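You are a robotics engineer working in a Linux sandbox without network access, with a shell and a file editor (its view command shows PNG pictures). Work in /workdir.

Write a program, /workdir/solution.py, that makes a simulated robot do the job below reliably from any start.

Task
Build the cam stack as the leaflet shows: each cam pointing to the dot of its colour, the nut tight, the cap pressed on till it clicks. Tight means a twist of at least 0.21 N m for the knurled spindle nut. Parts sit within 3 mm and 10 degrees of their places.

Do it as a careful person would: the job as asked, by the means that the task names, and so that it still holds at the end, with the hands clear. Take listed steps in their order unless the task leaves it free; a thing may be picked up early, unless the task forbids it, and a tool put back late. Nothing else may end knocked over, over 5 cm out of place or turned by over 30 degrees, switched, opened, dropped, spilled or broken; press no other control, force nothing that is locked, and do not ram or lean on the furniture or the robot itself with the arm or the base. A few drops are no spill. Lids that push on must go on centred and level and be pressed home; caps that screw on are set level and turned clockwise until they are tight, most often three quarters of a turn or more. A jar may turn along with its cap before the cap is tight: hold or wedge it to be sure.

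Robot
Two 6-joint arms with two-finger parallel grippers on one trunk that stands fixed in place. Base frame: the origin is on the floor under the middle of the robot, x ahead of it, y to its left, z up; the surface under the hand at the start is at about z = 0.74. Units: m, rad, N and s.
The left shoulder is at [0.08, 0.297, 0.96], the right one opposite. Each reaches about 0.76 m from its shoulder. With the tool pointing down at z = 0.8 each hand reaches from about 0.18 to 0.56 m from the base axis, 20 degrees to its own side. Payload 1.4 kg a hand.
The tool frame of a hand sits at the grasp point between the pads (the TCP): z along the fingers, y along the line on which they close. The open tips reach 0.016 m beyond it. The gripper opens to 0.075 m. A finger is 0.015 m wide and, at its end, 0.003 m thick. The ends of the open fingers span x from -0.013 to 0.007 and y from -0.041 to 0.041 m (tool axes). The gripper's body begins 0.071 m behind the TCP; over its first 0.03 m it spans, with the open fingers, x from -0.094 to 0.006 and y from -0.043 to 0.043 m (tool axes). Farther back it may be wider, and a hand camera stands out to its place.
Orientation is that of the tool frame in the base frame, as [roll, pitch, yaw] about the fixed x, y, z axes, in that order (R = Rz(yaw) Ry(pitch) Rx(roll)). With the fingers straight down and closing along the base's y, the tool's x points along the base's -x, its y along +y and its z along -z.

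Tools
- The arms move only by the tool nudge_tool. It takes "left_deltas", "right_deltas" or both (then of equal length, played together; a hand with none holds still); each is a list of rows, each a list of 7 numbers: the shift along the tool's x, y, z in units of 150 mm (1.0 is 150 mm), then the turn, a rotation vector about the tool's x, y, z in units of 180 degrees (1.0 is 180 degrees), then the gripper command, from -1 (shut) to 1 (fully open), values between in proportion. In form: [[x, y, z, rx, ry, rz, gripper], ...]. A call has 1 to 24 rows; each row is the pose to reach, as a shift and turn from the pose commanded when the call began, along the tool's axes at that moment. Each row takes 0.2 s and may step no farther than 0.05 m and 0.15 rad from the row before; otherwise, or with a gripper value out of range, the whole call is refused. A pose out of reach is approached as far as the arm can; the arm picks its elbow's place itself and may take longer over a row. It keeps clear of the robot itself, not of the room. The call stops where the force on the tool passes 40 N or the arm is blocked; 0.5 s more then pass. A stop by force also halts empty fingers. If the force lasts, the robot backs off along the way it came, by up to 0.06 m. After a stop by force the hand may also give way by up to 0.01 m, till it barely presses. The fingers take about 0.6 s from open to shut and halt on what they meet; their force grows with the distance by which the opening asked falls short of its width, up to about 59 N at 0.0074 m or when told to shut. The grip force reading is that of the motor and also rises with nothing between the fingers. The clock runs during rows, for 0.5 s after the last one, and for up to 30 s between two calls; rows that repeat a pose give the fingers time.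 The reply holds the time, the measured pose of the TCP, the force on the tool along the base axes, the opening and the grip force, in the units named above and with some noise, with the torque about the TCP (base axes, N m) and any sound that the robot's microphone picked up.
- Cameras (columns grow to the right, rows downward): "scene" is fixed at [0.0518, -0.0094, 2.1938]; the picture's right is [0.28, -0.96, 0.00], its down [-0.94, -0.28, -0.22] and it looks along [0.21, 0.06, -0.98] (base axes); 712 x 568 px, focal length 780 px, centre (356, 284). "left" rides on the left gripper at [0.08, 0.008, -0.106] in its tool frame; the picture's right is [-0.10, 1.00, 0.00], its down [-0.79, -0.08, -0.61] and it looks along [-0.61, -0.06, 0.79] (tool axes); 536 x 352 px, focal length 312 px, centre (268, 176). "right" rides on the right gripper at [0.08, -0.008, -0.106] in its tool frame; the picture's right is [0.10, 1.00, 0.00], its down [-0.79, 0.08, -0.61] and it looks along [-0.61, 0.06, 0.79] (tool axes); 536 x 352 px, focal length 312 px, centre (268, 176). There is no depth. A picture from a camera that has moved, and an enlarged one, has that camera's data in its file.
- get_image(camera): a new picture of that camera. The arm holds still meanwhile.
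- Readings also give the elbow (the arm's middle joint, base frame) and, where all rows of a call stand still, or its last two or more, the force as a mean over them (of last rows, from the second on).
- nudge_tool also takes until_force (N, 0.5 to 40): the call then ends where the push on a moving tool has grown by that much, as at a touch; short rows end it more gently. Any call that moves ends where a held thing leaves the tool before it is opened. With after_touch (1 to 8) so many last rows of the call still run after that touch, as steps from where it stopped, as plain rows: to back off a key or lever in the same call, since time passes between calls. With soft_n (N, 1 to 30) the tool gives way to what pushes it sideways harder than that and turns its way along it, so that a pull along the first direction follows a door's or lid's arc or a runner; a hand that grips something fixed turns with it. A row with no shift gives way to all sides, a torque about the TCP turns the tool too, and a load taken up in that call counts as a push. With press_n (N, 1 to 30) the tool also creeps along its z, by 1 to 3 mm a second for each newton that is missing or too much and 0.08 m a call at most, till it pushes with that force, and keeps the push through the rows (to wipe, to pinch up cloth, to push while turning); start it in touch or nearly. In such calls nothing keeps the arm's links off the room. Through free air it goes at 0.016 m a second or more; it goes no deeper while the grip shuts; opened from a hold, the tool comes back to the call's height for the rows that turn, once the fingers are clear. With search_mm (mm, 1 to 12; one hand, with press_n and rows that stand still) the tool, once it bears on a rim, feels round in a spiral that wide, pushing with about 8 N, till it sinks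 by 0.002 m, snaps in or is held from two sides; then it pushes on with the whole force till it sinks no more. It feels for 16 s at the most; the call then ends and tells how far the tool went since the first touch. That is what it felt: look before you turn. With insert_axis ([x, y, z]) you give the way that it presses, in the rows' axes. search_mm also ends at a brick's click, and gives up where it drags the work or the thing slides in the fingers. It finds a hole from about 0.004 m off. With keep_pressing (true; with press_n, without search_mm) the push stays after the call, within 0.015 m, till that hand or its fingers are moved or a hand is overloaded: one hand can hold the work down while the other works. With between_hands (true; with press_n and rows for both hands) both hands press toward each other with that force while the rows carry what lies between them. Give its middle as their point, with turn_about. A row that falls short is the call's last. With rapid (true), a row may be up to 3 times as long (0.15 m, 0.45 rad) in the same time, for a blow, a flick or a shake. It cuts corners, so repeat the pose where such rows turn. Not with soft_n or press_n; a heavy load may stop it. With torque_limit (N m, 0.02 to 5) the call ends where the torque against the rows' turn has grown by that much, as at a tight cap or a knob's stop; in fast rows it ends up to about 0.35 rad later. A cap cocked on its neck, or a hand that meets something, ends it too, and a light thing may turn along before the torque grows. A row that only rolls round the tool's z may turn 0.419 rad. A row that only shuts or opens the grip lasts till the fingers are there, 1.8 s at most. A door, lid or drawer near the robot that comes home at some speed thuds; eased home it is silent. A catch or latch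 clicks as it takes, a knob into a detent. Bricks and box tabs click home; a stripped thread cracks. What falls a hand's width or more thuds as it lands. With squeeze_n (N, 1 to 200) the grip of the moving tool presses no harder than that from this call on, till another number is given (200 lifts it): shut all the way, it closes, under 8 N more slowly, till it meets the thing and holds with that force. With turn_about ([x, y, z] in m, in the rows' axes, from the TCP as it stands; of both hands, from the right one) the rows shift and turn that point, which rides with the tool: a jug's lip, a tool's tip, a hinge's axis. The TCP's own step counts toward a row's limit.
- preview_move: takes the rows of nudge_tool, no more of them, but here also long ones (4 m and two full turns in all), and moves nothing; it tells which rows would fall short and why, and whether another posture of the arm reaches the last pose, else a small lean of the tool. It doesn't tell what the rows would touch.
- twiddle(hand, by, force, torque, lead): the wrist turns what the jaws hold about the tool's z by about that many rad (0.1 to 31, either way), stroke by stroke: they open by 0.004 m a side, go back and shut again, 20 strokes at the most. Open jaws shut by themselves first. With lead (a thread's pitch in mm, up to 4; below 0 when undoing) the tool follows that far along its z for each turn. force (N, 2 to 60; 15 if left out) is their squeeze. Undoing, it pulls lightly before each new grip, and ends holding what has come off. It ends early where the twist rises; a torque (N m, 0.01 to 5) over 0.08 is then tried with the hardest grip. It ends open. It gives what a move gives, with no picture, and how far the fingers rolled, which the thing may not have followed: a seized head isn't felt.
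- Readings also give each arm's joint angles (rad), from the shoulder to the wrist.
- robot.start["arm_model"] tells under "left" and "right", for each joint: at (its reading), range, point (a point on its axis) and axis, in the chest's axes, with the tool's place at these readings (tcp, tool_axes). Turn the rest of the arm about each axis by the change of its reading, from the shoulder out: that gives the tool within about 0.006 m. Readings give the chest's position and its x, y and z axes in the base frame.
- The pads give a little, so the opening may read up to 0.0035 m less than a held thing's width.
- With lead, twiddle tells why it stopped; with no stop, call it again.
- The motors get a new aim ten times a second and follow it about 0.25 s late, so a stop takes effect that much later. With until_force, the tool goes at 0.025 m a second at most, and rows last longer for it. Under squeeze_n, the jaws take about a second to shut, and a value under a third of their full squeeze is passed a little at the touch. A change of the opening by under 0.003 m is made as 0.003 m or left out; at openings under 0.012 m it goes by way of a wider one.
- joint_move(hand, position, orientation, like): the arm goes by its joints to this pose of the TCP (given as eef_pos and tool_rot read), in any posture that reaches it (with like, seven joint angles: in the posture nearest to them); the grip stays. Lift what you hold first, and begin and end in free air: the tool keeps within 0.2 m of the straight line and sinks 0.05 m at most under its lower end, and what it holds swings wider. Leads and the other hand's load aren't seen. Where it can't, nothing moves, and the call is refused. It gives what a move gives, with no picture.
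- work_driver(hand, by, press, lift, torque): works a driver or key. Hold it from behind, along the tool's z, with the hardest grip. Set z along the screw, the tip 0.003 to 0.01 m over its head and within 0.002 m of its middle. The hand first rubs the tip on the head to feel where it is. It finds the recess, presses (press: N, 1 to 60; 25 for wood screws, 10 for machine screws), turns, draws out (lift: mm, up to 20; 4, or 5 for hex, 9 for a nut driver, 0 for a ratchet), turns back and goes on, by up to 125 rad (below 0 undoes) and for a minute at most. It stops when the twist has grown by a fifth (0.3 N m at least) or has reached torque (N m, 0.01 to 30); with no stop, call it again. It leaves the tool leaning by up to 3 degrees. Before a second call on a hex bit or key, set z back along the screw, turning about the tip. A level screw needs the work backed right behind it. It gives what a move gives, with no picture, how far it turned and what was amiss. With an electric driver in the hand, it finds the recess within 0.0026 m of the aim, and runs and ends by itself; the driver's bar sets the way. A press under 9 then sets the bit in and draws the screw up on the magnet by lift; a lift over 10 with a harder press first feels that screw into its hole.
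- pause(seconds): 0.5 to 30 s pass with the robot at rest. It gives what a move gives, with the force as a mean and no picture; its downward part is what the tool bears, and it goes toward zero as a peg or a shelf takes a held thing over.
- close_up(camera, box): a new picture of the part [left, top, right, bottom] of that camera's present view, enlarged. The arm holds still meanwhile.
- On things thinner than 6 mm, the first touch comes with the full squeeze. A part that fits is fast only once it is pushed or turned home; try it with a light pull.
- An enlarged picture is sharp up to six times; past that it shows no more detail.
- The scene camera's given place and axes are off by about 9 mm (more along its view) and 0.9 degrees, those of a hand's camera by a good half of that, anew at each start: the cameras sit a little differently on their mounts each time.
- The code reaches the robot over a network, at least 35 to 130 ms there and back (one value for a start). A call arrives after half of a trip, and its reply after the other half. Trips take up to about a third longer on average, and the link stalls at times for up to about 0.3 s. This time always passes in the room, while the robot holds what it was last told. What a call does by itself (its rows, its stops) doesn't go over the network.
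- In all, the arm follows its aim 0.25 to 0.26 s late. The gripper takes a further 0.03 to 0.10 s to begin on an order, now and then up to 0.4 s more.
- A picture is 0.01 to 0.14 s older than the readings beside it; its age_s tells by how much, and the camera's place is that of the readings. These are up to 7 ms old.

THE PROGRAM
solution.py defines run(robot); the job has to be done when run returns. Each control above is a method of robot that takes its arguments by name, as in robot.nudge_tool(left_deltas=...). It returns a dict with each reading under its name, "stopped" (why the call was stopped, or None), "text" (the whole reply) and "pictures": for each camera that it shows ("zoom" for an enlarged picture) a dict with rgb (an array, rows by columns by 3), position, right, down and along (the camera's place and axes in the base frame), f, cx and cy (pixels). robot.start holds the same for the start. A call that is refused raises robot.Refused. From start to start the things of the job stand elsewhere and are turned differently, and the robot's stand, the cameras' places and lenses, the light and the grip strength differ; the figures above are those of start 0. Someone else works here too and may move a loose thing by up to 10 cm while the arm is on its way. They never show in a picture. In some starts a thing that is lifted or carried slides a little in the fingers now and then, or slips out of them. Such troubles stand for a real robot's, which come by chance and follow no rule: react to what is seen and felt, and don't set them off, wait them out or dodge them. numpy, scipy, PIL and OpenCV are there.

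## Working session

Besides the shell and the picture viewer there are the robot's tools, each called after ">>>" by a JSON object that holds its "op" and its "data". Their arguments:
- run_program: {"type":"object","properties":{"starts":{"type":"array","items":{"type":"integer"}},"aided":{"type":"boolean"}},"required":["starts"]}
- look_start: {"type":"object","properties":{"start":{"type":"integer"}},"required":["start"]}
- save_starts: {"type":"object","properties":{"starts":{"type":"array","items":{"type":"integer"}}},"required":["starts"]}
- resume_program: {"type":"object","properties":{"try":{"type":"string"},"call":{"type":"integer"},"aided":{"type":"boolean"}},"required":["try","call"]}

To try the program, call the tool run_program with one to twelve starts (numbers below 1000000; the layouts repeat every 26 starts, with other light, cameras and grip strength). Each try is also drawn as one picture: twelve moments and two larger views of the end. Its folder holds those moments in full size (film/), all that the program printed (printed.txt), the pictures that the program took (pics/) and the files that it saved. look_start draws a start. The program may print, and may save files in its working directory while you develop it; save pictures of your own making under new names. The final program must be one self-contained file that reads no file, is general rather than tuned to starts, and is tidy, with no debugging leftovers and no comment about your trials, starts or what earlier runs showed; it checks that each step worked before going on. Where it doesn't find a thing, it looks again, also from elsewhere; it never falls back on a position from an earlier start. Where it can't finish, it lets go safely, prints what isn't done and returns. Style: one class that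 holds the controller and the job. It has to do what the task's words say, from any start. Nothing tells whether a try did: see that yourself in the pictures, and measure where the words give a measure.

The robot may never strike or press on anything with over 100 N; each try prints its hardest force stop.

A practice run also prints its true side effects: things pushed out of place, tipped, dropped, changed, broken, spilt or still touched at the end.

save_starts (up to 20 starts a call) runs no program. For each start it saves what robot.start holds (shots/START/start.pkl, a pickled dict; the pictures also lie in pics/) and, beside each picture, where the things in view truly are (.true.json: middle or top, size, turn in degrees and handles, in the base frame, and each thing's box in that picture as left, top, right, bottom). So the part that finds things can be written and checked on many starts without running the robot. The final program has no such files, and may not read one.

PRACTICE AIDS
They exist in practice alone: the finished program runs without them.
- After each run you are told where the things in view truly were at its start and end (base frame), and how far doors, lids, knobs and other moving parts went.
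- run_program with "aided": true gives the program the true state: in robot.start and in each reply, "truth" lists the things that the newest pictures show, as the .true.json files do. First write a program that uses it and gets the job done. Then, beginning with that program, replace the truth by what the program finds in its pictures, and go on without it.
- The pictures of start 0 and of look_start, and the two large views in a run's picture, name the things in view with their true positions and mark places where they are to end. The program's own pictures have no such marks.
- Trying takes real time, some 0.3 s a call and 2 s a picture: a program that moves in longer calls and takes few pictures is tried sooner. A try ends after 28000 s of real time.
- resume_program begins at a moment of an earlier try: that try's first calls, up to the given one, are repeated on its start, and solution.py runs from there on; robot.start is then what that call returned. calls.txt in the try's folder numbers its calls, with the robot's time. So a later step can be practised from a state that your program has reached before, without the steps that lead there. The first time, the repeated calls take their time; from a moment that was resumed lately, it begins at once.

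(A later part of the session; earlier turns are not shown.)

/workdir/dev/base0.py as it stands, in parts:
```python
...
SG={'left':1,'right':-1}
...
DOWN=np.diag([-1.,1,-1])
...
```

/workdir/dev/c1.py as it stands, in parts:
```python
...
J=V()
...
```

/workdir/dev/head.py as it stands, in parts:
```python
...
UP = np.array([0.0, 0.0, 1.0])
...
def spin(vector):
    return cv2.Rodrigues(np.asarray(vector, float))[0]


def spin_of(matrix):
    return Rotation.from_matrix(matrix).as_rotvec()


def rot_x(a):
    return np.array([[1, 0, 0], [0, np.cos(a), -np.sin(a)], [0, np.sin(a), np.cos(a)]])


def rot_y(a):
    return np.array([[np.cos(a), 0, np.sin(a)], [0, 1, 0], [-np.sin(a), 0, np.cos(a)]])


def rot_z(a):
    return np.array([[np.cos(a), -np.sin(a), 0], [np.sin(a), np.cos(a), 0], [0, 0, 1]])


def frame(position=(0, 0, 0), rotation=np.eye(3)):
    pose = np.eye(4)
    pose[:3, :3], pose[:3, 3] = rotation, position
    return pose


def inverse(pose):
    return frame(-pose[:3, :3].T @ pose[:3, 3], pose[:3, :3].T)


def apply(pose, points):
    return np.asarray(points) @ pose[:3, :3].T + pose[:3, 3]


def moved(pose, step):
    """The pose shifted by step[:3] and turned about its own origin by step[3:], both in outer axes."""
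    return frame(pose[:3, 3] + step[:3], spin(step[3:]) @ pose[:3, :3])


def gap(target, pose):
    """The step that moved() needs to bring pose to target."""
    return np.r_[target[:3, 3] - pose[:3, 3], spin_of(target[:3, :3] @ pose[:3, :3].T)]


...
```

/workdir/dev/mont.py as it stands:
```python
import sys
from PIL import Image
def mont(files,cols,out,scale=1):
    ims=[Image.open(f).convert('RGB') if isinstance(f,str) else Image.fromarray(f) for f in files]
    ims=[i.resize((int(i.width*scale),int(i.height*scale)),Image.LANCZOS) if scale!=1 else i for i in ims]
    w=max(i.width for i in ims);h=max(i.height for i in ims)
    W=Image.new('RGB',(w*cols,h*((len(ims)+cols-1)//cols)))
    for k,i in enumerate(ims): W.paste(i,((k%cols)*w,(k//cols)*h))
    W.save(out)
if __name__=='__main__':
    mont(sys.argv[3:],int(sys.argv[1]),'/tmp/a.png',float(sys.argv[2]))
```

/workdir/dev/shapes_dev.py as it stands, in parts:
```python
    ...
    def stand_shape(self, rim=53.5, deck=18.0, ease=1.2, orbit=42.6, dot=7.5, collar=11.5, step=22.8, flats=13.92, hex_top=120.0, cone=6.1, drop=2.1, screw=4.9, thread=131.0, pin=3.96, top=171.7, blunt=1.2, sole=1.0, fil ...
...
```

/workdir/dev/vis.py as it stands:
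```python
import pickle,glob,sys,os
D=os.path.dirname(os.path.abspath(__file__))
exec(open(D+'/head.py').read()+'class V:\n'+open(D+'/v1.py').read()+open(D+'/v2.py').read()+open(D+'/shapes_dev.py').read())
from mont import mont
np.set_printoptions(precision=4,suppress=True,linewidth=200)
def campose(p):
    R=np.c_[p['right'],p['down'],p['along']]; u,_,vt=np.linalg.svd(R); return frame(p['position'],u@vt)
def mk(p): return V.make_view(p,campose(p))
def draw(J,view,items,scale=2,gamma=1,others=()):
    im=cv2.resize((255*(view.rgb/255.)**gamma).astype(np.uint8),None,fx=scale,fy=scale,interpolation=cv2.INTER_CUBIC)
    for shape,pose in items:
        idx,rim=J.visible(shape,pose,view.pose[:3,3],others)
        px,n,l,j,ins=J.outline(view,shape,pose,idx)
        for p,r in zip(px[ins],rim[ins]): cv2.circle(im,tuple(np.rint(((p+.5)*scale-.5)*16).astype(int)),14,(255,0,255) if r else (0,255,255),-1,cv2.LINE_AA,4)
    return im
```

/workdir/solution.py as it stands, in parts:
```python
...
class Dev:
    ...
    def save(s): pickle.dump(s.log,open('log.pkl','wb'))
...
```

View /tmp/a.png

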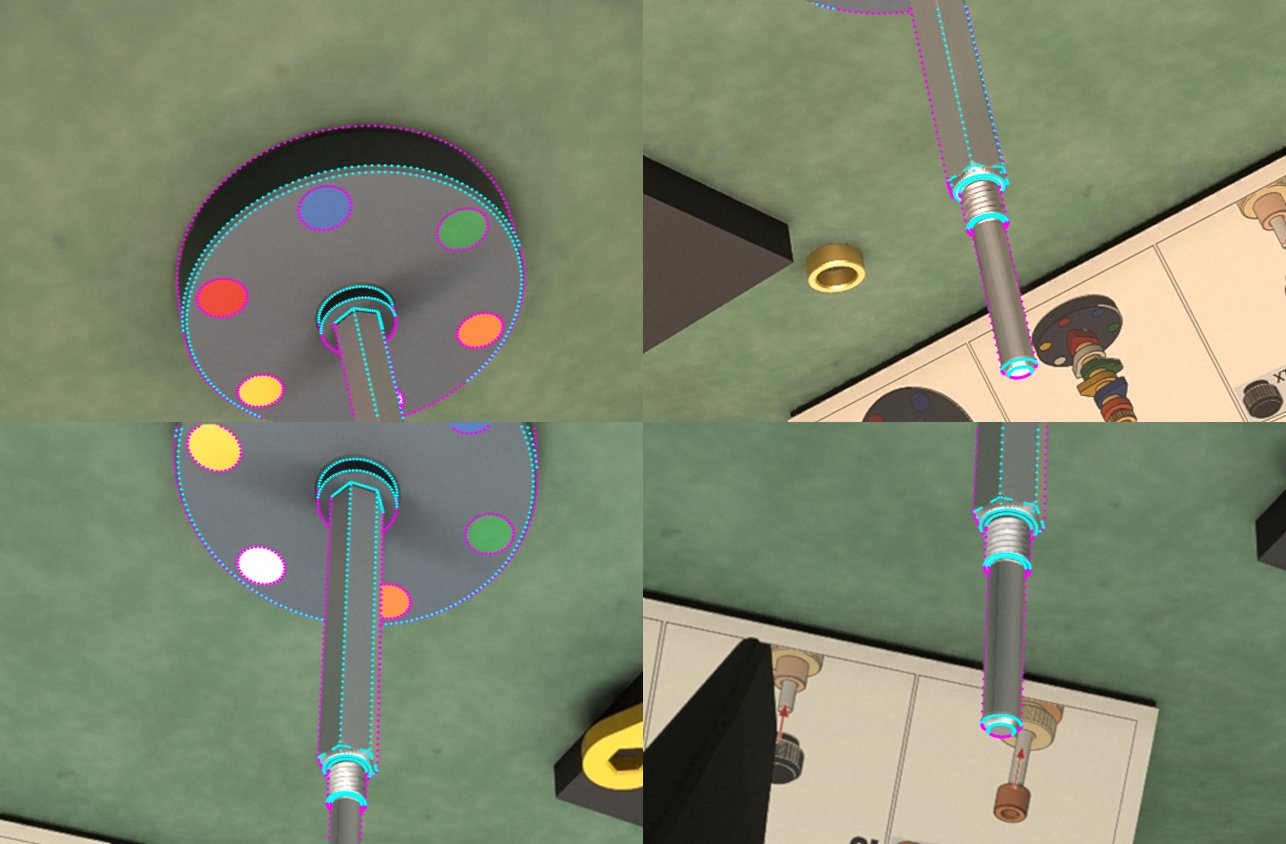

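```bash
cd /workdir/dev; python3 - <<'E'
import re
s=open('shapes_dev.py').read()
s=re.sub(r"def stand_shape\(self,.*\):","def stand_shape(self, rim=53.5, deck=19.7, ease=1.2, orbit=42.6, dot=7.5, collar=11.7, step=24.6, flats=13.92, hex_top=121.5, cone=6.15, drop=2.0, screw=4.92, thread=132.0, pin=3.97, top=172.0, blunt=1.3, sole=2.0, fillet=0.3):",s)
open('shapes_dev.py','w').write(s)
E
cat > k1.py <<'E'
from c2 import *
A=pickle.load(open('standfits.pkl','rb')); sh=J.stand_shape(); out={}
for s in (5,9,13):
    L=pickle.load(open(f'../runs/009_start{s}/log.pkl','rb')); pics=[x for x in L if x[0]=='pic' and not (x[3] and 'f' in x[3][4:])]
    o=[]
    for i,P,sc,S in A[s]:
        vs=[mk(p[4]) for p in pics[3*i:3*i+3]]
        f=J.fit(vs[:1],sh,P@frame([0,0,-.004]),(4,3,2)); f=J.fit(vs,sh,f.pose,(5,3,2,1.5,1.2,1.2))
        h=pics[3*i][1]; rd=pics[3*i][6]
        o.append(dict(h=h,score=f.score,P=f.pose,info=f.info,cam=vs[0].pose,S=S,q=np.delete(rd[h+'_joint angles'],2),tool=frame(rd[h+'_eef_pos'],Rotation.from_euler('xyz',rd[h+'_tool_rot']).as_matrix()),big=pics[3*i][3] is not None))
    out[s]=o; print(s,[round(x['score'],2) for x in o])
pickle.dump(out,open('standfits2.pkl','wb'))
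E
time python3 k1.py; python3 - <<'E'
import json,glob
S={}
for f in glob.glob('/workdir/shots/*/pics/*.true.json'):
    for t in json.load(open(f))['things']: S.setdefault(t['name'],set()).add(tuple(t['size']))
for k,v in S.items(): print(k,list(v)[:4],len(v))
E
```

```text
5 [np.float64(0.75), np.float64(0.78), np.float64(0.78), np.float64(0.72), np.float64(0.74), np.float64(0.73), np.float64(0.74), np.float64(0.73), np.float64(0.78), np.float64(0.71), np.float64(0.76), np.float64(0.77), np.float64(0.77), np.float64(0.77), np.float64(0.73), np.float64(0.77), np.float64(0.75), np.float64(0.71), np.float64(0.76), np.float64(0.75), np.float64(0.75), np.float64(0.73), np.float64(0.73), np.float64(0.76), np.float64(0.78), np.float64(0.77), np.float64(0.78), np.float64(0.79), np.float64(0.77), np.float64(0.77), np.float64(0.77), np.float64(0.73), np.float64(0.76), np.float64(0.76), np.float64(0.75), np.float64(0.75), np.float64(0.73), np.float64(0.75), np.float64(0.64), np.float64(0.76), np.float64(0.73), np.float64(0.74), np.float64(0.75), np.float64(0.75), np.float64(0.74), np.float64(0.74), np.float64(0.76), np.float64(0.76), np.float64(0.68), np.float64(0.77), np.float64(0.76), np.float64(0.7), np.float64(0.66), np.float64(0.73), np.float64(0.75), np.float64(0.74), np.float64(0.74), np.float64(0.75), np.float64(0.76), np.float64(0.75), np.float64(0.75), np.float64(0.74), np.float64(0.73), np.float64(0.73), np.float64(0.73), np.float64(0.72), np.float64(0.74), np.float64(0.7), np.float64(0.77), np.float64(0.78), np.float64(0.78), np.float64(0.78), np.float64(0.72), np.float64(0.73)]
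9 [np.float64(0.74), np.float64(0.79), np.float64(0.74), np.float64(0.75), np.float64(0.76), np.float64(0.76), np.float64(0.75), np.float64(0.74), np.float64(0.71), np.float64(0.77), np.float64(0.61), np.float64(0.74), np.float64(0.75), np.float64(0.74), np.float64(0.74), np.float64(0.73), np.float64(0.75), np.float64(0.72), np.float64(0.72), np.float64(0.71), np.float64(0.72), np.float64(0.75), np.float64(0.73), np.float64(0.73), np.float64(0.7), np.float64(0.73), np.float64(0.73), np.float64(0.73), np.float64(0.69), np.float64(0.67), np.float64(0.73), np.float64(0.71), np.float64(0.71), np.float64(0.7), np.float64(0.7), np.float64(0.75), np.float64(0.73), np.float64(0.76), np.float64(0.75), np.float64(0.73), np.float64(0.72), np.float64(0.75), np.float64(0.74), np.float64(0.74), np.float64(0.75), np.float64(0.73), np.float64(0.72), np.float64(0.73), np.float64(0.7), np.float64(0.71), np.float64(0.71), np.float64(0.73), np.float64(0.73), np.float64(0.79), np.float64(0.74), np.float64(0.74), np.float64(0.74), np.float64(0.74), np.float64(0.74), np.float64(0.76), np.float64(0.77), np.float64(0.74), np.float64(0.72), np.float64(0.73), np.float64(0.74), np.float64(0.74), np.float64(0.79), np.float64(0.75), np.float64(0.72), np.float64(0.72), np.float64(0.72), np.float64(0.72), np.float64(0.78), np.float64(0.74)]
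13 [np.float64(0.79), np.float64(0.77), np.float64(0.75), np.float64(0.77), np.float64(0.76), np.float64(0.77), np.float64(0.77), np.float64(0.82), np.float64(0.76), np.float64(0.79), np.float64(0.69), np.float64(0.69), np.float64(0.71), np.float64(0.72), np.float64(0.72), np.float64(0.67), np.float64(0.75), np.float64(0.77), np.float64(0.77), np.float64(0.77), np.float64(0.77), np.float64(0.78), np.float64(0.76), np.float64(0.83), np.float64(0.72), np.float64(0.74), np.float64(0.71), np.float64(0.76), np.float64(0.72), np.float64(0.67), np.float64(0.71), np.float64(0.76), np.float64(0.76), np.float64(0.73), np.float64(0.76), np.float64(0.77), np.float64(0.78), np.float64(0.83), np.float64(0.74), np.float64(0.75), np.float64(0.62), np.float64(0.65), np.float64(0.64), np.float64(0.6), np.float64(0.73), np.float64(0.75), np.float64(0.71), np.float64(0.79), np.float64(0.8), np.float64(0.8), np.float64(0.8), np.float64(0.74), np.float64(0.66), np.float64(0.76), np.float64(0.73), np.float64(0.74), np.float64(0.74), np.float64(0.75), np.float64(0.74), np.float64(0.81), np.float64(0.72), np.float64(0.79), np.float64(0.79), np.float64(0.78), np.float64(0.78), np.float64(0.77), np.float64(0.82), np.float64(0.77), np.float64(0.75), np.float64(0.75), np.float64(0.74), np.float64(0.75), np.float64(0.76), np.float64(0.81)]
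spindle stand [(0.107, 0.107, 0.172)] 1
red cam [(0.049, 0.036, 0.009)] 1
brass spacer ring [(0.024, 0.024, 0.009)] 1
white cam [(0.049, 0.036, 0.009)] 1
green cam [(0.049, 0.036, 0.009)] 1
yellow cam [(0.049, 0.036, 0.009)] 1
blue cam [(0.049, 0.036, 0.009)] 1
orange cam [(0.049, 0.036, 0.009)] 1
bronze bearing sleeve [(0.018, 0.018, 0.014)] 1
knurled spindle nut [(0.032, 0.032, 0.015)] 1
black spindle cap [(0.03, 0.03, 0.022)] 1
black parts board [(0.26, 0.2, 0.018)] 1
real	0m17.179s
user	0m16.979s
sys	0m0.368s
```

```bash
cd /workdir/dev; cat > k2.py <<'E'
from vis import *
import base0 as B
A=pickle.load(open('standfits2.pkl','rb'))
def chain(side,q):
    s=B.SG[side]; ax=[];pt=[]
    p=np.array([.06,.3*s,.96]); R=np.eye(3); ax.append(-s*R[:,2]); pt.append(p)
    R=rot_z(-s*q[0]); p=p+R@[.02,0,0]; ax.append(R[:,1]); pt.append(p)
    R=R@rot_y(q[1]); p=p+R@[0,0,.264]; ax.append(R[:,1]); pt.append(p)
    R=R@rot_y(q[2]-np.pi/2); p=p+R@[.245,0,.06]; ax.append(R[:,1]); pt.append(p)
    R=R@rot_y(q[3]-np.pi/2); p=p+R@[0,0,-.074]; ax.append(s*R[:,0]); pt.append(p)
    R=R@rot_x(s*(q[4]-np.pi/2)); ax.append(s*R[:,2]); pt.append(p)
    R=R@rot_z(s*q[5])@DOWN
    return frame(p+R@[.044,0,.1663],R),np.array(ax),np.array(pt)
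def grav(side,q):
    T,ax,pt=chain(side,q)
    com=[(1,(pt[1]+pt[2])/2,1.2),(2,(pt[2]+pt[3])/2,1.0),(3,pt[4],.45),(4,pt[4]+T[:3,2]*.03,.4),(5,pt[4]+T[:3,:3]@[.02,0,.07],.7)]
    return np.array([sum(ax[j]@np.cross(c-pt[j],[0,0,-9.81*m]) for k,c,m in com if k>=j) for j in range(6)])
def jac(side,q,P):
    T,ax,pt=chain(side,q); return np.r_[np.cross(ax,P-pt).T,ax.T]
def run(s,h,mode,pr=True):
    o=[x for x in A[s] if x['h']==h]
    if s==13: o=[x for x in o if np.abs(x['S']-o[-1]['S']).max()<.002]
    def model(v,x):
        q=x['q']+v[:6]
        if mode>0: q=q+v[15:21]*grav(h,x['q'])
        if mode>1: q=q+v[21:27]*(x['q']-o[0]['q'])
        T=chain(h,q)[0]; return T@frame(v[6:9],spin(v[9:12]))@inverse(x['tool'])@x['cam'],q
    def res(v,raw=False):
        out=[]
        for x in o:
            S=moved(x['S'],np.r_[v[12:14],0,0,0,v[14]]); C,q=model(v,x); M=S@inverse(x['P'])@x['cam']
            tc=inverse(x['cam'])@x['tool']; g=gap(M@tc,C@tc)
            out.append(np.r_[g[:3]/.001,g[3:]/.004] if not raw else np.r_[g,np.linalg.solve(jac(h,q,(C@tc)[:3,3]),g)])
        if raw: return np.array(out)
        return np.r_[np.ravel(out),v[:6]/.05,v[6:9]/.005,v[9:12]/.01,v[12:14]/.0005,v[14]/.005,v[15:21]/.02,v[21:27]/.05]
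    v=least_squares(res,np.zeros(27)).x; r=res(v,True)
    if pr: print(s,h,mode,'off',(v[:6]*1e3).round(),'mount',(v[6:12]*1e3).round(1),'sag',(v[15:21]*1e3).round(1),'gain',(v[21:27]*1e3).round(),'\n    rms',(r.std(0)*1e3).round(1))
    return v,r,o
if __name__=='__main__':
  for s in A:
    for h in ('left','right'):
        x=[x for x in A[s] if x['h']==h][0]; print(gap(x['tool'],chain(h,x['q'])[0]))
        for mode in (0,1,2): run(s,h,mode)
E
time python3 k2.py
```

```text
[-0.0002  0.0003 -0.0002  0.0003  0.0012 -0.0003]
5 left 0 off [ -9.  16. -11.  36. -19. -63.] mount [-2.   1.3 -0.5  6.2 -1.6  2.3] sag [0. 0. 0. 0. 0. 0.] gain [0. 0. 0. 0. 0. 0.] 
    rms [0.8 1.4 1.4 2.3 2.3 2.  4.  3.3 9.  6.5 2.2 3.4]
5 left 1 off [  -8.   29. -121.   44.  -17.  -63.] mount [-2.   1.2  0.2  7.7 -2.4  2.3] sag [  0.   -0.9  18.3  -9.2 -25.3   2.9] gain [0. 0. 0. 0. 0. 0.] 
    rms [0.8 1.3 0.8 2.  2.9 2.1 4.3 5.1 9.  7.  2.3 3.9]
5 left 2 off [ -13.   35. -106.   25.  -17.  -67.] mount [-0.8  1.2 -2.4  6.7 -0.1  2.5] sag [ 0.  -0.6 16.3  4.  -1.6 -7. ] gain [-20.   1.  11.  33.   7.  -5.] 
    rms [0.7 1.  0.7 2.  2.8 3.3 3.4 3.8 6.8 6.5 2.3 4.9]
[-0.      0.0001 -0.0003 -0.0009 -0.0004  0.0008]
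5 right 0 off [12.  5.  2. 12. 41. -4.] mount [-7.1  1.1  1.4 -2.2 -3.9 -0.4] sag [0. 0. 0. 0. 0. 0.] gain [0. 0. 0. 0. 0. 0.] 
    rms [0.6 0.7 0.8 2.2 1.8 2.  2.3 2.3 5.  4.2 1.9 1.7]
5 right 1 off [12. 14. 21. 10. 41. -4.] mount [-7.1  1.2  1.2 -2.3 -3.8 -0.4] sag [ 0.  -0.8 -3.7  2.7 -2.6 -1.3] gain [0. 0. 0. 0. 0. 0.] 
    rms [0.7 0.7 0.8 2.2 1.9 2.  2.3 2.5 5.  4.2 1.9 1.8]
5 right 2 off [12. 13. 24.  5. 42. -5.] mount [-7.   1.  -0.8 -2.8 -4.4 -0.4] sag [ 0.  -0.6 -3.2  0.6 -3.1 -6.7] gain [-9. -7. -5. -2. -3. -1.] 
    rms [0.6 0.6 0.7 2.1 1.9 2.3 2.2 2.6 5.  4.2 1.9 2.1]
[-0.0001  0.0002 -0.0001 -0.0007 -0.0001 -0.0011]
9 left 0 off [ 31.  -9.  13. -42.  50.   3.] mount [-0.9 -0.2 -1.2  1.8  7.5 -0.1] sag [0. 0. 0. 0. 0. 0.] gain [0. 0. 0. 0. 0. 0.] 
    rms [ 1.   1.1  1.1  2.7  2.4  2.3  3.1  4.9 10.2  6.7  2.4  1.7]
9 left 1 off [ 32. -27.  -6. -37.  51.   4.] mount [-0.5 -0.1  1.1  1.7  6.9 -0.1] sag [-0.   1.6  2.6 10.  22.7 -2. ] gain [0. 0. 0. 0. 0. 0.] 
    rms [ 1.   1.2  0.8  2.7  1.5  2.2  3.3  5.7 10.   6.3  2.4  1.9]
9 left 2 off [ 30. -46.  -1. -41.  48.   3.] mount [-1.2 -0.3 -2.2  2.5  3.9 -0. ] sag [-0.   6.6  2.   1.8 -6.5 -4.6] gain [ -8. -55. -25. -24. -17.  -1.] 
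    rms [1.  0.8 0.8 2.5 1.6 2.  3.  4.4 8.2 5.7 2.3 1.6]
[-0.     -0.0004 -0.0005 -0.0017  0.002  -0.0008]
9 right 0 off [  0. -13.  10.  -7.   2.  32.] mount [-2.9 -7.8  0.5  4.1  2.9  2.6] sag [0. 0. 0. 0. 0. 0.] gain [0. 0. 0. 0. 0. 0.] 
    rms [0.7 0.9 1.1 2.5 3.5 2.6 3.5 2.7 7.  5.5 3.4 2.2]
9 right 1 off [  0. -23.  69. -10.   2.  32.] mount [-2.7 -7.8  0.7  4.1  3.8  2.6] sag [ -0.    0.7 -10.2   8.7  10.6   2.6] gain [0. 0. 0. 0. 0. 0.] 
    rms [0.7 0.9 0.9 2.6 3.2 2.6 3.5 3.1 6.8 5.2 3.5 2.3]
9 right 2 off [ -0.  -9.  50. -25.   2.  33.] mount [-3.1 -7.8 -2.7  3.8  2.9  2.7] sag [-0.  -1.1 -3.2 11.4 -1.5  1.8] gain [ -6.  -1. -19.  -6.  -7.  -1.] 
    rms [0.7 0.8 0.9 2.7 2.9 2.4 3.3 2.7 6.1 4.8 3.4 1.8]
[-0.0002  0.0002 -0.0001  0.0002  0.0007 -0.0017]
13 left 0 off [ -9. -12.  16. -14. -33. -18.] mount [-2.5 -3.   3.1  1.3  3.9  1.3] sag [0. 0. 0. 0. 0. 0.] gain [0. 0. 0. 0. 0. 0.] 
    rms [ 0.9  1.2  1.9  4.3  3.1  2.7  4.1  6.6 13.6 10.3  4.5  3.3]
13 left 1 off [ -9. -21.   3. -12. -32. -18.] mount [-2.2 -2.9  4.5  1.1  3.6  1.2] sag [ 0.   0.8  1.7  9.9 10.4 -1.8] gain [0. 0. 0. 0. 0. 0.] 
    rms [ 0.8  1.2  1.9  4.4  2.7  2.7  4.2  6.9 13.7 10.3  4.5  3.3]
13 left 2 off [ -9. -38.   7. -17. -34. -18.] mount [-3.  -2.9  3.   1.7  1.2  1.2] sag [ 0.   2.   3.6  2.6 -8.7  5.5] gain [  0. -21. -12. -11. -11.   2.] 
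    rms [ 0.7  1.1  1.9  4.3  2.7  2.5  4.1  6.3 13.  10.2  4.4  3.3]
[ 0.0005  0.0002  0.0002  0.0014 -0.0012 -0.0007]
13 right 0 off [ 20.  -7.  14. -26.  38.  -4.] mount [-3.4 -5.8  3.1 -6.1  4.3  0.9] sag [0. 0. 0. 0. 0. 0.] gain [0. 0. 0. 0. 0. 0.] 
    rms [0.5 0.6 0.8 2.5 2.4 2.5 2.1 3.1 6.2 5.1 2.5 2.1]
13 right 1 off [ 20.  -9.  40. -27.  38.  -4.] mount [-3.3 -5.8  3.3 -6.   4.3  0.9] sag [ 0.   0.  -4.8  6.4  1.7 11.3] gain [0. 0. 0. 0. 0. 0.] 
    rms [0.5 0.6 0.8 2.5 2.4 2.5 2.1 3.1 6.1 4.9 2.6 2.1]
13 right 2 off [ 21.  -2.  44. -38.  36.  -4.] mount [-3.5 -6.   0.6 -6.1  5.7  0.9] sag [ 0.   0.1 -5.   4.8  6.8  9.6] gain [ -4. -15. -16.  -9.   5.   0.] 
    rms [0.5 0.5 0.7 2.6 2.1 2.3 2.1 2.8 5.3 4.1 2.6 1.7]
real	0m41.635s
user	0m41.757s
sys	0m0.052s
```

```bash
cd /workdir; python3 - <<'E'
import sys; sys.path.insert(0,'dev')
from mont import mont
from PIL import Image; import numpy as np
fs=[f'runs/009_start5/left{n}.png' for n in ('f75','f36','f0','fz50','fz24','fz0')]+[f'runs/009_start9/right{n}.png' for n in ('f75','fz36','fz0')]
mont([(255*(np.array(Image.open(f).convert('RGB'))/255.)**.5).astype(np.uint8) for f in fs],3,'/tmp/a.png',.85)
E
```

```text
(no output)
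```

View /tmp/a.png

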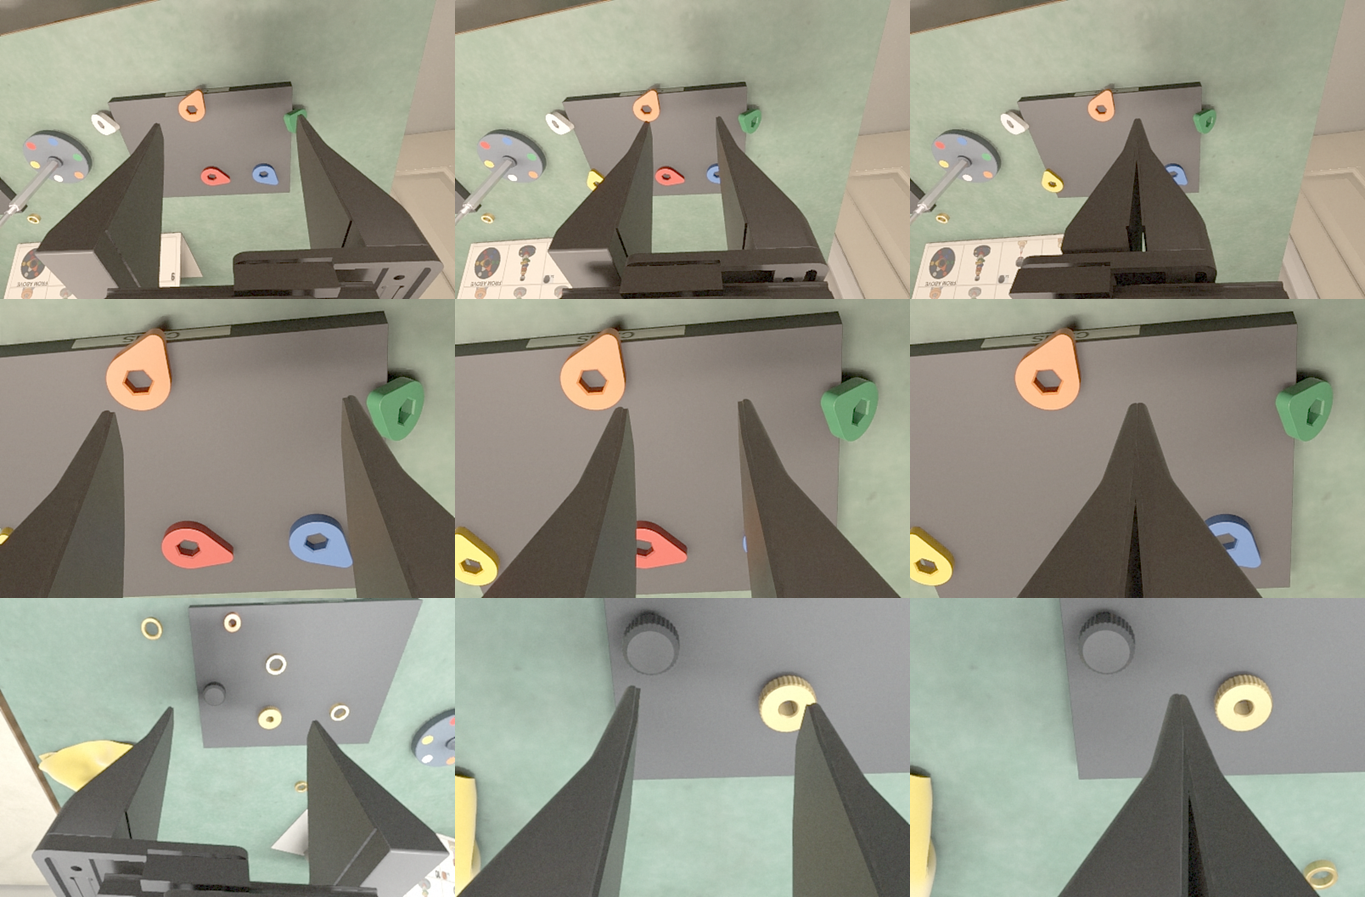

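```bash
cd /workdir/dev; cat e4.py; python3 - <<'E'
import pickle
o=pickle.load(open('../runs/008_start6/out.pkl','rb')); print(type(o),len(o)); print(str(o[1])[:1500])
E
```

```text
def run(robot):
    d=Dev(robot); rng=np.random.default_rng(0); out=[]
    h='left'; cmd=list(d.pose(h))
    def send(path,tag,**k):
        p0,R0=cmd
        rows=[[*(R0.T@(p-p0)/.15),*(Rot.from_matrix(R0.T@R).as_rotvec()/np.pi),1] for p,R in path]
        d.nudge(h,rows,**k); cmd[:]=path[-1]
        out.append((tag,[ik(h,*x) for x in path],d.q(h),ik(h,*d.pose(h)),d.last[h+'_wrist_force'],d.last[h+'_moment'],d.last['time']))
    q0=ik(h,*cmd); qc=ik(h,np.array([.36,.12,.93]),ori(-.6,.15))
    send([fk(h,q0+(qc-q0)*i/16) for i in range(1,17)],'go')
    for i in range(3): send([fk(h,qc)],'hold')
    for n,amp in ((1,.03),(3,.03),(8,.03),(1,.012)):
      for i in range(20):
        q0=ik(h,*cmd); q=qc+rng.uniform(-1,1,6)*amp*np.array([1,1,1,1,1,1])*(.6 if n==1 and amp>.02 else 1)
        send([fk(h,q0+(q-q0)*i/n) for i in range(1,n+1)],f'r{n}_{amp}')
        if i%5==0: send([fk(h,q)]*3,'hold')
    for amp,n,rep in ((.02,8,1),(.02,16,1),(.02,10,2)):
      for i in range(10):
        q=qc+rng.uniform(-1,1,6)*.01
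        send([fk(h,q+(-1)**k*amp*(1-k/n)*np.array([1,.8,1,1.5,1.5,1.5])*(.7 if k==0 else 1)) for k in range(n) for _ in range(rep)]+[fk(h,q)],f'd{n}_{rep}')
    pickle.dump(out,open('out.pkl','wb'))
<class 'list'> 130
('hold', [array([ 0.54343399,  0.33830631,  1.61129214,  1.04223054,  1.56234762,
       -0.05593216])], array([ 0.541,  0.325,  1.602,  1.056,  1.56 , -0.065]), array([ 0.54148283,  0.32445253,  1.60208649,  1.05635649,  1.56092792,
       -0.06527791]), [0.9, 1.2, 2.1], [0.05, 0.05, -0.06], 4.7)
```

```bash
cd /workdir/dev; cat > k3.py <<'E'
from k2 import *
for s in (6,7):
    o=pickle.load(open(f'../runs/008_start{s}/out.pkl','rb'))
    E=np.array([x[1][-1]-x[3] for x in o]); T=np.array([jac('left',x[3],chain('left',x[3])[0][:3,3]).T@np.r_[x[4],x[5]] for x in o])
    for j in range(6):
        a=np.polyfit(E[:,j],T[:,j],1); print(s,j,a.round(2),'res torque',(T[:,j]-np.polyval(a,E[:,j])).std().round(3),'-> mrad',((T[:,j]-np.polyval(a,E[:,j])).std()/abs(a[0])*1e3).round(1),'E std',(E[:,j].std()*1e3).round(1))
import matplotlib
E
python3 k3.py 2>&1 | tail -14
cat > k4.py <<'E'
from vis import *
im=np.full((700,1500,3),255,np.uint8)
for r,s in enumerate((6,7)):
    o=pickle.load(open(f'../runs/008_start{s}/out.pkl','rb'))
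    for j in range(6):
        c=np.array([125+250*j,175+350*r]); cv2.line(im,tuple(c-[120,0]),tuple(c+[120,0]),(200,200,200)); cv2.line(im,tuple(c-[0,160]),tuple(c+[0,160]),(200,200,200))
        for k in (-20,-10,10,20): cv2.line(im,tuple(c+[-120,5*k]),tuple(c+[120,5*k]),(235,235,235))
        for a,b in zip(o,o[1:]):
            if b[0][0]=='d' or b[0]=='go': continue
            col={'r1':(255,0,0),'r3':(0,160,0),'r8':(0,0,255),'ho':(0,0,0)}[b[0][:2]]
            cv2.circle(im,(int(c[0]+3000*(b[3]-a[3])[j]),int(c[1]-5000*(b[1][-1]-b[3])[j])),2,col,-1)
cv2.imwrite('/tmp/a.png',im[...,::-1])
E
python3 k4.py
```

```text
6 2 [-87.22  -0.18] res torque 0.714 -> mrad 8.2 E std 10.3
6 3 [5.67 0.07] res torque 0.737 -> mrad 129.9 E std 10.0
6 4 [-0.12  0.02] res torque 0.132 -> mrad 1143.9 E std 7.0
6 5 [-6.57 -0.  ] res torque 0.048 -> mrad 7.3 E std 8.6
7 0 [-36.62  -0.04] res torque 0.189 -> mrad 5.2 E std 4.7
7 1 [-9.85  0.07] res torque 0.657 -> mrad 66.7 E std 11.7
7 2 [-96.18  -0.21] res torque 0.759 -> mrad 7.9 E std 10.9
7 3 [14.53 -0.01] res torque 0.827 -> mrad 56.9 E std 8.6
7 4 [-2.18  0.03] res torque 0.123 -> mrad 56.3 E std 7.3
7 5 [-5.36 -0.  ] res torque 0.044 -> mrad 8.2 E std 7.6
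Traceback (most recent call last):
  File "/workdir/dev/k3.py", line 7, in <module>
    import matplotlib
ModuleNotFoundError: No module named 'matplotlib'
```

View /tmp/a.png

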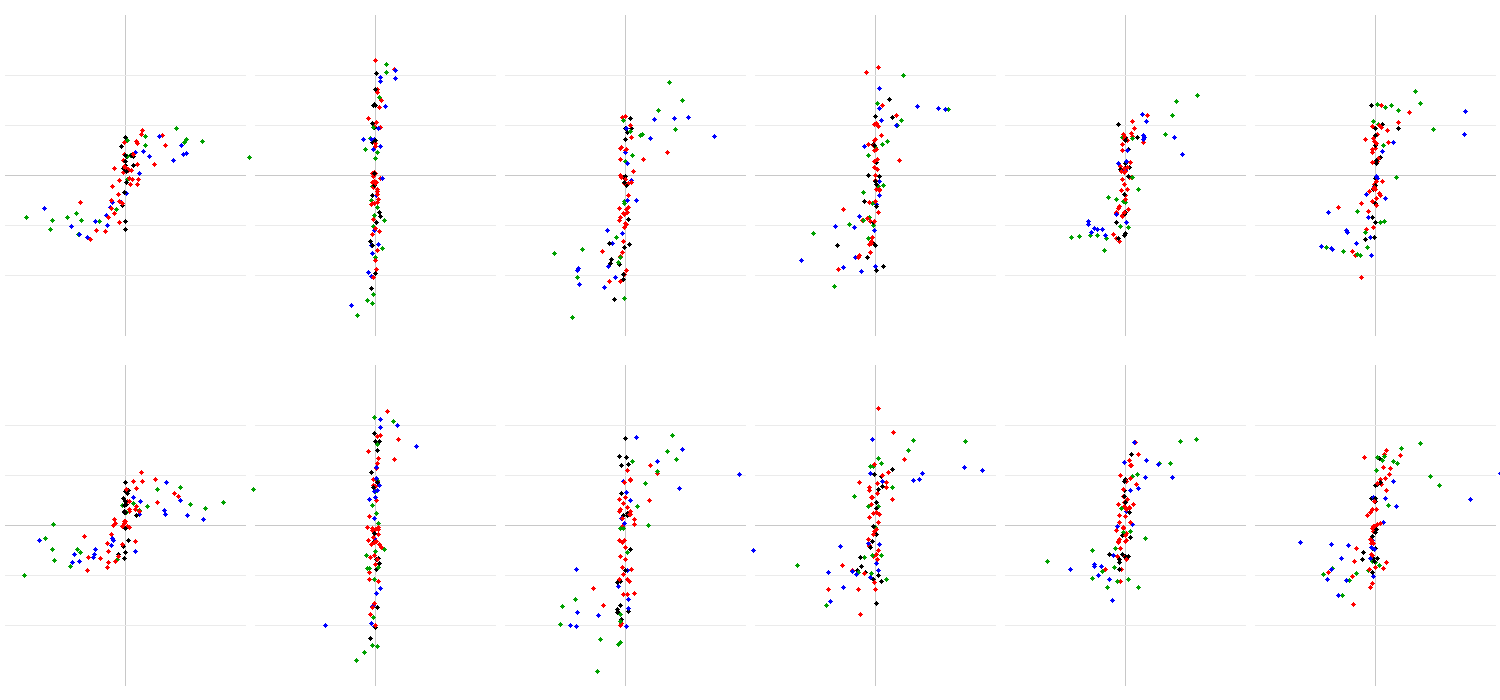

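```bash
cd /workdir/dev; python3 - <<'E'
import pickle,glob,numpy as np,json
np.set_printoptions(precision=4,suppress=True,linewidth=200)
C=[];Q=[];M=[]
from vis import *
for s in range(40):
    r=pickle.load(open(f'../shots/{s}/start.pkl','rb')); C.append(np.r_[r['chest position'],np.ravel(r['chest axes'])]); Q.append(np.r_[r['left_eef_pos'],r['right_eef_pos']])
    m=[]
    for h in ('left','right'):
        T=frame(r[h+'_eef_pos'],Rotation.from_euler('xyz',r[h+'_tool_rot']).as_matrix()); m+=list(gap(inverse(T)@campose(r['pictures'][h]),np.eye(4)))+[r['pictures'][h]['f'],r['pictures'][h]['cx'],r['pictures'][h]['cy']]
    M.append(m)
print(np.ptp(C,axis=0)); print(np.min(Q,0),np.max(Q,0)); print(np.mean(M,0)); print(np.std(M,0))
print(r.keys()); print(r['arm_model']['left'].keys() if isinstance(r['arm_model']['left'],dict) else r['arm_model']['left']); print(str(r['arm_model']['right'])[:1400]); print({k:v for k,v in r['pictures']['left'].items() if k!='rgb'})
E
```

```text
[0.0004 0.0005 0.0004 0.     0.0004 0.     0.0004 0.     0.     0.     0.     0.    ]
[ 0.2499  0.0384  0.9645  0.2338 -0.4941  0.966 ] [ 0.3548  0.4805  1.0262  0.3443 -0.0538  1.0253]
[  0.0794   0.0079  -0.1063  -0.4963  -0.5476   1.602  312.3    268.     176.       0.0794  -0.0078  -0.1054  -0.5336  -0.4839   1.4155 312.3    268.     176.    ]
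[0.0005 0.0005 0.0002 0.0011 0.001  0.0011 0.     0.     0.     0.0006 0.0005 0.0004 0.0011 0.0011 0.0011 0.     0.     0.    ]
dict_keys(['stopped', 'text', 'time', 'left_eef_pos', 'left_tool_rot', 'left_wrist_force', 'left_moment', 'left_gripper_width', 'left_grasp_force', 'left_joint angles', 'left_elbow', 'right_eef_pos', 'right_tool_rot', 'right_wrist_force', 'right_moment', 'right_gripper_width', 'right_grasp_force', 'right_joint angles', 'right_elbow', 'chest position', 'chest axes', 'pictures', 'arm_model'])
dict_keys(['at', 'range', 'point', 'axis', 'slides', 'tcp', 'tool_axes'])
{'at': [0.31503, 0.27716, 0.0, 1.54846, 1.31127, 1.5584, 0.30857], 'range': [[-2.58309, 3.01942], [-1.53589, 2.05949], [0.0, 0.0], [0.03491, 3.05433], [-1.53589, 1.53589], [0.03491, 3.10669], [-2.05949, 2.05949]], 'point': [[0.06, -0.3, -0.0409], [0.079, -0.2938, 0.0], [0.079, -0.2938, 0.0], [0.1477, -0.2714, 0.2539], [0.3875, -0.1932, 0.2502], [0.4254, -0.1809, 0.1764], [0.3878, -0.1927, 0.1409]], 'axis': [[0.0, 0.0, 1.0], [-0.3099, 0.9508, 0.0], [0.0, 0.0, 0.0], [-0.3099, 0.9508, 0.0], [-0.3099, 0.9508, 0.0], [-0.9508, -0.3099, -0.0045], [0.0005, 0.0132, -0.9999]], 'slides': [False, False, False, False, False, False, False], 'tcp': [0.3439, -0.1912, 0.0099], 'tool_axes': [[-1.0, -0.0065, -0.0005], [-0.0065, 0.9999, 0.0132], [0.0005, 0.0132, -0.9999]]}
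{'position': array([0.2014, 0.4458, 1.1271]), 'right': array([0.091 , 0.9958, 0.005 ]), 'down': array([ 0.7863, -0.0749,  0.6133]), 'along': array([ 0.6111, -0.052 , -0.7898]), 'f': 312.3, 'cx': 268.0, 'cy': 176.0, 'age_s': 0.048}
```

```bash
cd /workdir/dev; cat > m1.py <<'E'

    # -------------------------------------------------------------- kinematics

    def make_arm(self, name, sign, first):
        start = self.robot.start
        limits = np.delete(start['arm_model'][name]['range'], 2, axis=0)
        limits[2, 0] = STRAIGHT_ELBOW
        arm = Record(name=name, sign=sign, limits=limits, slot=first + np.arange(12), opening=OPEN,
                     mount=inverse(self.read_tool(start, name)) @ self.read_camera(start['pictures'][name]))
        self.read(arm, start)
        arm.aim = arm.joints.copy()
        return arm

    @staticmethod
    def read_tool(reply, name):
        return frame(reply[name + '_eef_pos'], Rotation.from_euler('xyz', reply[name + '_tool_rot']).as_matrix())

    @staticmethod
    def read_camera(picture):
        left, _, right = np.linalg.svd(np.c_[picture['right'], picture['down'], picture['along']])
        return frame(picture['position'], left @ right)

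    def read(self, arm, reply):
        arm.joints = np.delete(reply[arm.name + '_joint angles'], 2)
        arm.width = reply[arm.name + '_gripper_width']
        self.sharpen(arm, self.read_tool(reply, arm.name))

    def sharpen(self, arm, tool):
        """Brings the joint readings into line with a finer reading of the tool's pose."""
        weights = np.array([5, 5, 5, 1, 1, 1])
        pose, axes, points = self.chain(arm, arm.joints)
        rates = self.rates(axes, points, pose[:3, 3]) * weights[:, None]
        arm.joints = arm.joints + np.linalg.solve(rates.T @ rates + 0.003 * np.eye(6), rates.T @ (gap(tool, pose) * weights))

    @staticmethod
    def chain(arm, joints):
        """The tool's pose at these joint angles, with the direction of each joint's axis and a point on it."""
        side = arm.sign
        turret = rot_z(-side * joints[0])
        upper = turret @ rot_y(joints[1])
        fore = upper @ rot_y(joints[2] - np.pi / 2)
        wrist = fore @ rot_y(joints[3] - np.pi / 2)
        palm = wrist @ rot_x(side * (joints[4] - np.pi / 2))
        tool = palm @ rot_z(side * joints[5]) @ DOWN
        points = np.cumsum([SHOULDER * [1, side, 1], turret @ TURRET, upper @ UPPER_ARM, fore @ FOREARM, wrist @ WRIST, np.zeros(3)], axis=0)
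        axes = np.array([-side * UP, turret[:, 1], turret[:, 1], turret[:, 1], side * wrist[:, 0], side * palm[:, 2]])
        return frame(points[-1] + tool @ HAND, tool), axes, points

    @staticmethod
    def rates(axes, points, place):
        """How a frame at the place shifts and turns for a turn about each axis."""
        return np.r_[np.cross(axes, place - points).T, axes.T]

    def tool(self, arm, joints=None):
        """The tool's true pose, as far as the arm's errors are known."""
        return self.chain(arm, (arm.joints if joints is None else joints) + self.errors[arm.slot[:6]])[0]

    def lens(self, arm):
        """The camera's true pose in the tool frame."""
        return moved(arm.mount, self.errors[arm.slot[6:]])

    def solve(self, arm, pose, margin=0.04):
        """The joint readings that put the tool at the pose, or None if that is out of reach."""
        side = arm.sign
        centre = pose[:3, 3] - pose[:3, :3] @ HAND - SHOULDER * [1, side, 1]
        heading = np.arctan2(centre[1], centre[0])
        turn = rot_z(-heading) @ pose[:3, :3] @ DOWN
        pitch = np.arctan2(turn[0, 2], turn[2, 2])
        ahead, _, above = rot_z(-heading) @ centre - rot_y(pitch) @ WRIST - TURRET
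        upper, fore = UPPER_ARM[2], np.linalg.norm(FOREARM)
        fold = (ahead ** 2 + above ** 2 - upper ** 2 - fore ** 2) / (2 * upper * fore)
        if abs(fold) > 1:
            return None
        fold = np.arccos(fold)
        shoulder = np.arctan2(ahead, above) - np.arctan2(fore * np.sin(fold), upper + fore * np.cos(fold))
        elbow = fold + np.arctan2(FOREARM[2], FOREARM[0])
        joints = np.array([-side * heading, shoulder, elbow, pitch + np.pi - shoulder - elbow,
                           np.pi / 2 - side * np.arcsin(np.clip(turn[1, 2], -1, 1)), side * np.arctan2(turn[1, 0], turn[1, 1])])
        joints -= self.errors[arm.slot[:6]]
        return joints if self.room(arm, joints) > margin else None

    @staticmethod
    def room(arm, joints):
        return min((joints - arm.limits[:, 0]).min(), (arm.limits[:, 1] - joints).min())

    # ------------------------------------------------------------------ motion

    def command(self, control, **arguments):
        reply = getattr(self.robot, control)(**arguments)
        for arm in self.arms:
            self.read(arm, reply)
        return reply

    def drive(self, arm, aims, **options):
        """Sends joint aims to the motors, one to a row. Tells whether they all ran."""
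        steps, last = [], arm.aim
        for aim in aims:
            step = gap(self.chain(arm, aim)[0], self.chain(arm, last)[0])
            count = int(max(np.linalg.norm(step[:3]) / 0.045, np.linalg.norm(step[3:]) / 0.135)) + 1
            steps.extend(np.linspace(last, aim, count + 1)[1:])
            last = aim
        for batch in np.array_split(steps, (len(steps) + 21) // 22):
            back = inverse(self.chain(arm, arm.aim)[0])
            shifts = [back @ self.chain(arm, aim)[0] for aim in batch]
            rows = [[*(s[:3, 3] / 0.15).tolist(), *(spin_of(s[:3, :3]) / np.pi).tolist(), float(2 * arm.opening / OPEN - 1)] for s in shifts]
            self.reply = self.command('nudge_tool', **{arm.name + '_deltas': rows}, **options)
            arm.aim = arm.joints.copy() if self.reply['stopped'] else batch[-1]
            if self.reply['stopped']:
                return False
        return True

    def follow(self, arm, path, pace=0.035, free=True, **options):
        """Goes through the joint positions; each aim leads its joint by what friction holds that joint back."""
        path = np.vstack([arm.joints, path])
        poses = [self.chain(arm, joints)[0] for joints in path]
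        steps = np.array([gap(b, a) for a, b in zip(poses, poses[1:])])
        effort = np.maximum(np.linalg.norm(steps[:, :3], axis=1), np.linalg.norm(steps[:, 3:], axis=1) * 0.27) / pace
        along = np.r_[0, np.cumsum(effort + 1e-9)]
        count = int(along[-1] + 2.5)
        speed = np.minimum(np.minimum(np.arange(count) + 1, count - np.arange(count)) * 0.4 - 0.1, 1)
        held, aims, way = path[0].copy(), [], np.zeros(6)
        for mark in np.cumsum(speed) / speed.sum() * along[-1]:
            joints = np.array([np.interp(mark, along, column) for column in path.T])
            moving = np.abs(joints - held) > np.where((joints - held) * way > 0, 0, 0.4 * LEAST_STEP)
            way[moving], held[moving] = np.sign(joints - held)[moving], joints[moving]
            aims.append(held + way * DEAD_BAND)
        done = self.drive(arm, aims + aims[-1:], **options)
        if done and free:
            slid = (arm.joints - path[0]) * way > LEAST_STEP
            arm.aim = arm.aim + 0.5 * slid * (arm.joints + way * DEAD_BAND - arm.aim)
        return done

    def line(self, arm, target, joints=None):
        """Joint positions along the straight way to the target, or None if it leaves the arm's reach."""
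        start = self.tool(arm, joints)
        step = gap(target, start)
        count = int(max(np.linalg.norm(step[:3]) / 0.01, np.linalg.norm(step[3:]) / 0.05)) + 1
        path = [self.solve(arm, moved(start, step * share), 0.0) for share in np.linspace(0, 1, count + 1)[1:]]
        return None if any(joints is None for joints in path) else path

    def glide(self, arm, target, pace=0.02, **options):
        path = self.line(arm, target)
        if path is None:
            raise Trouble('a straight move leaves the reach of the %s arm' % arm.name)
        return self.follow(arm, path, pace, **options)

    def trim(self, arm, target, point, allowed, tries=4):
        """Brings a point on the tool within the allowed errors, moving only those joints that do it most exactly."""
        for _ in range(tries):
            pose, axes, points = self.chain(arm, arm.joints + self.errors[arm.slot[:6]])
            error = gap(target @ frame(point), pose @ frame(point)) / allowed
            if np.abs(error).max() < 1:
                return True
            rates = self.rates(axes, points, apply(pose, point)) / allowed[:, None]
            best, least = None, error @ error
            for chosen in itertools.product((0, 1), repeat=6):
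                part = rates * chosen
                step = np.linalg.solve(part.T @ part + np.eye(6), part.T @ error)
                step = np.sign(step) * np.maximum(np.abs(step), LEAST_STEP) * chosen
                cost = np.sum((error - rates @ step) ** 2) + np.sum((part * SCATTER) ** 2)
                if cost < least and self.room(arm, arm.joints + step) > 0.025:
                    best, least = step, cost
            if best is None or not best.any():
                break
            self.follow(arm, [arm.joints + best], 0.01)
        return False

    def set_grip(self, arm, opening, **options):
        arm.opening = min(opening, OPEN)
        self.drive(arm, [arm.aim] * 3, **options)
E
cat > consts.py <<'E'

# The arm: links in m, and how far friction holds each joint behind its aim, in rad.
SHOULDER = np.array([0.06, 0.3, 0.96])
TURRET = np.array([0.02, 0.0, 0.0])
UPPER_ARM = np.array([0.0, 0.0, 0.264])
FOREARM = np.array([0.245, 0.0, 0.06])
WRIST = np.array([0.0, 0.0, -0.074])
HAND = np.array([0.044, 0.0, 0.1663])
STRAIGHT_ELBOW = 0.3
DEAD_BAND = np.array([8, 21, 15, 14, 9.5, 12]) * 1e-3
LEAST_STEP = np.array([3, 5, 5, 5, 3, 4]) * 1e-3
SCATTER = np.array([2, 3, 3, 2.5, 2, 2]) * 1e-3
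OPEN = 0.075
TABLE = 0.74

Trouble = RuntimeError

E
cat > t0.py <<'E'
    def __init__(self, robot):
        self.robot = robot
        self.errors = np.zeros(27)
        self.arms = [self.make_arm('left', 1, 0), self.make_arm('right', -1, 12)]

def ori(az,tilt,roll=0): return rot_z(az)@rot_y(-tilt)@DOWN@rot_z(roll)
def run(robot):
    import pickle
    from PIL import Image
    np.set_printoptions(precision=1,suppress=True,linewidth=200)
    J=CamStacker(robot); L,R=J.arms; rng=np.random.default_rng(0); out=[]
    J.follow(R,[J.solve(R,frame([.3,-.4,.98],ori(0,.1)))])
    al=np.array([.7e-3,.7e-3,2e-3,.025,.025,.02]); E=[]
    for i in range(25):
        T=frame(np.array([.34,.12,.97])+rng.uniform(-.04,.04,3),ori(-.6+rng.uniform(-.6,.6),rng.uniform(.1,.3)))
        q=J.solve(L,T)
        if q is None: continue
        J.follow(L,[q]); e0=gap(T,J.tool(L)); t=J.reply['time']
        ok=J.trim(L,T,np.zeros(3),al); e1=gap(T,J.tool(L)); t=J.reply['time']-t
        T2=moved(T,np.array([0,0,-.012,0,0,0])); 
        if i%2: J.glide(L,T2,.006)
        else: J.trim(L,T2,np.zeros(3),al*[1,1,3,2,2,1],1)
        e2=gap(T2,J.tool(L)); E.append(np.r_[e0,e1,e2,t/1e3,ok/1e3,i%2/1e3]*1e3)
    E=np.array(E); rms=lambda a:np.sqrt((a**2).mean(0))
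    print('travel',rms(E[:,:6]),'trim',rms(E[:,6:12]),E[:,18:20].mean(0),'\nglide',rms(E[E[:,20]>0,12:18]),'subset',rms(E[E[:,20]==0,12:18]))
    J.follow(L,[J.solve(L,frame([.30,.2,.98],ori(-1.57,0.)))]); k=0
    for tilt,roll,w,y in ((1.45,0,.05,.10),(1.45,1.57,.05,.10),(1.45,-1.57,.05,.1),(1.45,-1.57,.0,.12),(1.45,.8,.075,.12),(1.45,0,.075,.14)):
        T=frame([.30,y+.02,.86],ori(1.2,tilt,roll)); q=J.solve(R,T)
        if q is None: print('no'); continue
        if k==0:
            J.follow(R,[J.solve(R,frame([.26,0,.96],ori(1.2,1.0)))])
        R.opening=w; J.follow(R,[q])
        for box in (None,[134,40,402,216]):
            p=robot.get_image(camera='left')['pictures']['left'] if box is None else robot.close_up(camera='left',box=box)['pictures']['zoom']
            Image.fromarray(p['rgb']).save(f'g{k}{"a" if box is None else "z"}.png'); out.append((p,J.tool(R),R.width))
        k+=1
    pickle.dump(out,open('out.pkl','wb'))
E
(cat head.py consts.py; echo 'class CamStacker:'; cat m1.py t0.py) > ../solution.py; python3 - <<'E'
import json
for s in range(26):
    T=json.load(open(f'/workdir/shots/{s}/pics/000_scene.true.json'))['things']
    print(s,[t['centre'][:2] for t in T if 'stand' in t['name']],end=' ')
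E
```

```text
0 [[0.532, 0.128]] 1 [[0.573, 0.028]] 2 [[0.522, -0.062]] 3 [[0.47, 0.017]] 4 [[0.469, -0.002]] 5 [[0.437, 0.07]] 6 [[0.522, -0.103]] 7 [[0.553, 0.081]] 8 [[0.588, -0.06]] 9 [[0.431, -0.058]] 10 [[0.548, -0.084]] 11 [[0.599, -0.031]] 12 [[0.503, -0.018]] 13 [[0.45, -0.004]] 14 [[0.548, 0.104]] 15 [[0.469, 0.067]] 16 [[0.447, 0.05]] 17 [[0.413, 0.085]] 18 [[0.547, -0.017]] 19 [[0.591, 0.131]] 20 [[0.505, 0.071]] 21 [[0.577, -0.014]] 22 [[0.533, -0.017]] 23 [[0.595, 0.042]] 24 [[0.481, 0.033]] 25 [[0.509, -0.023]] 
```

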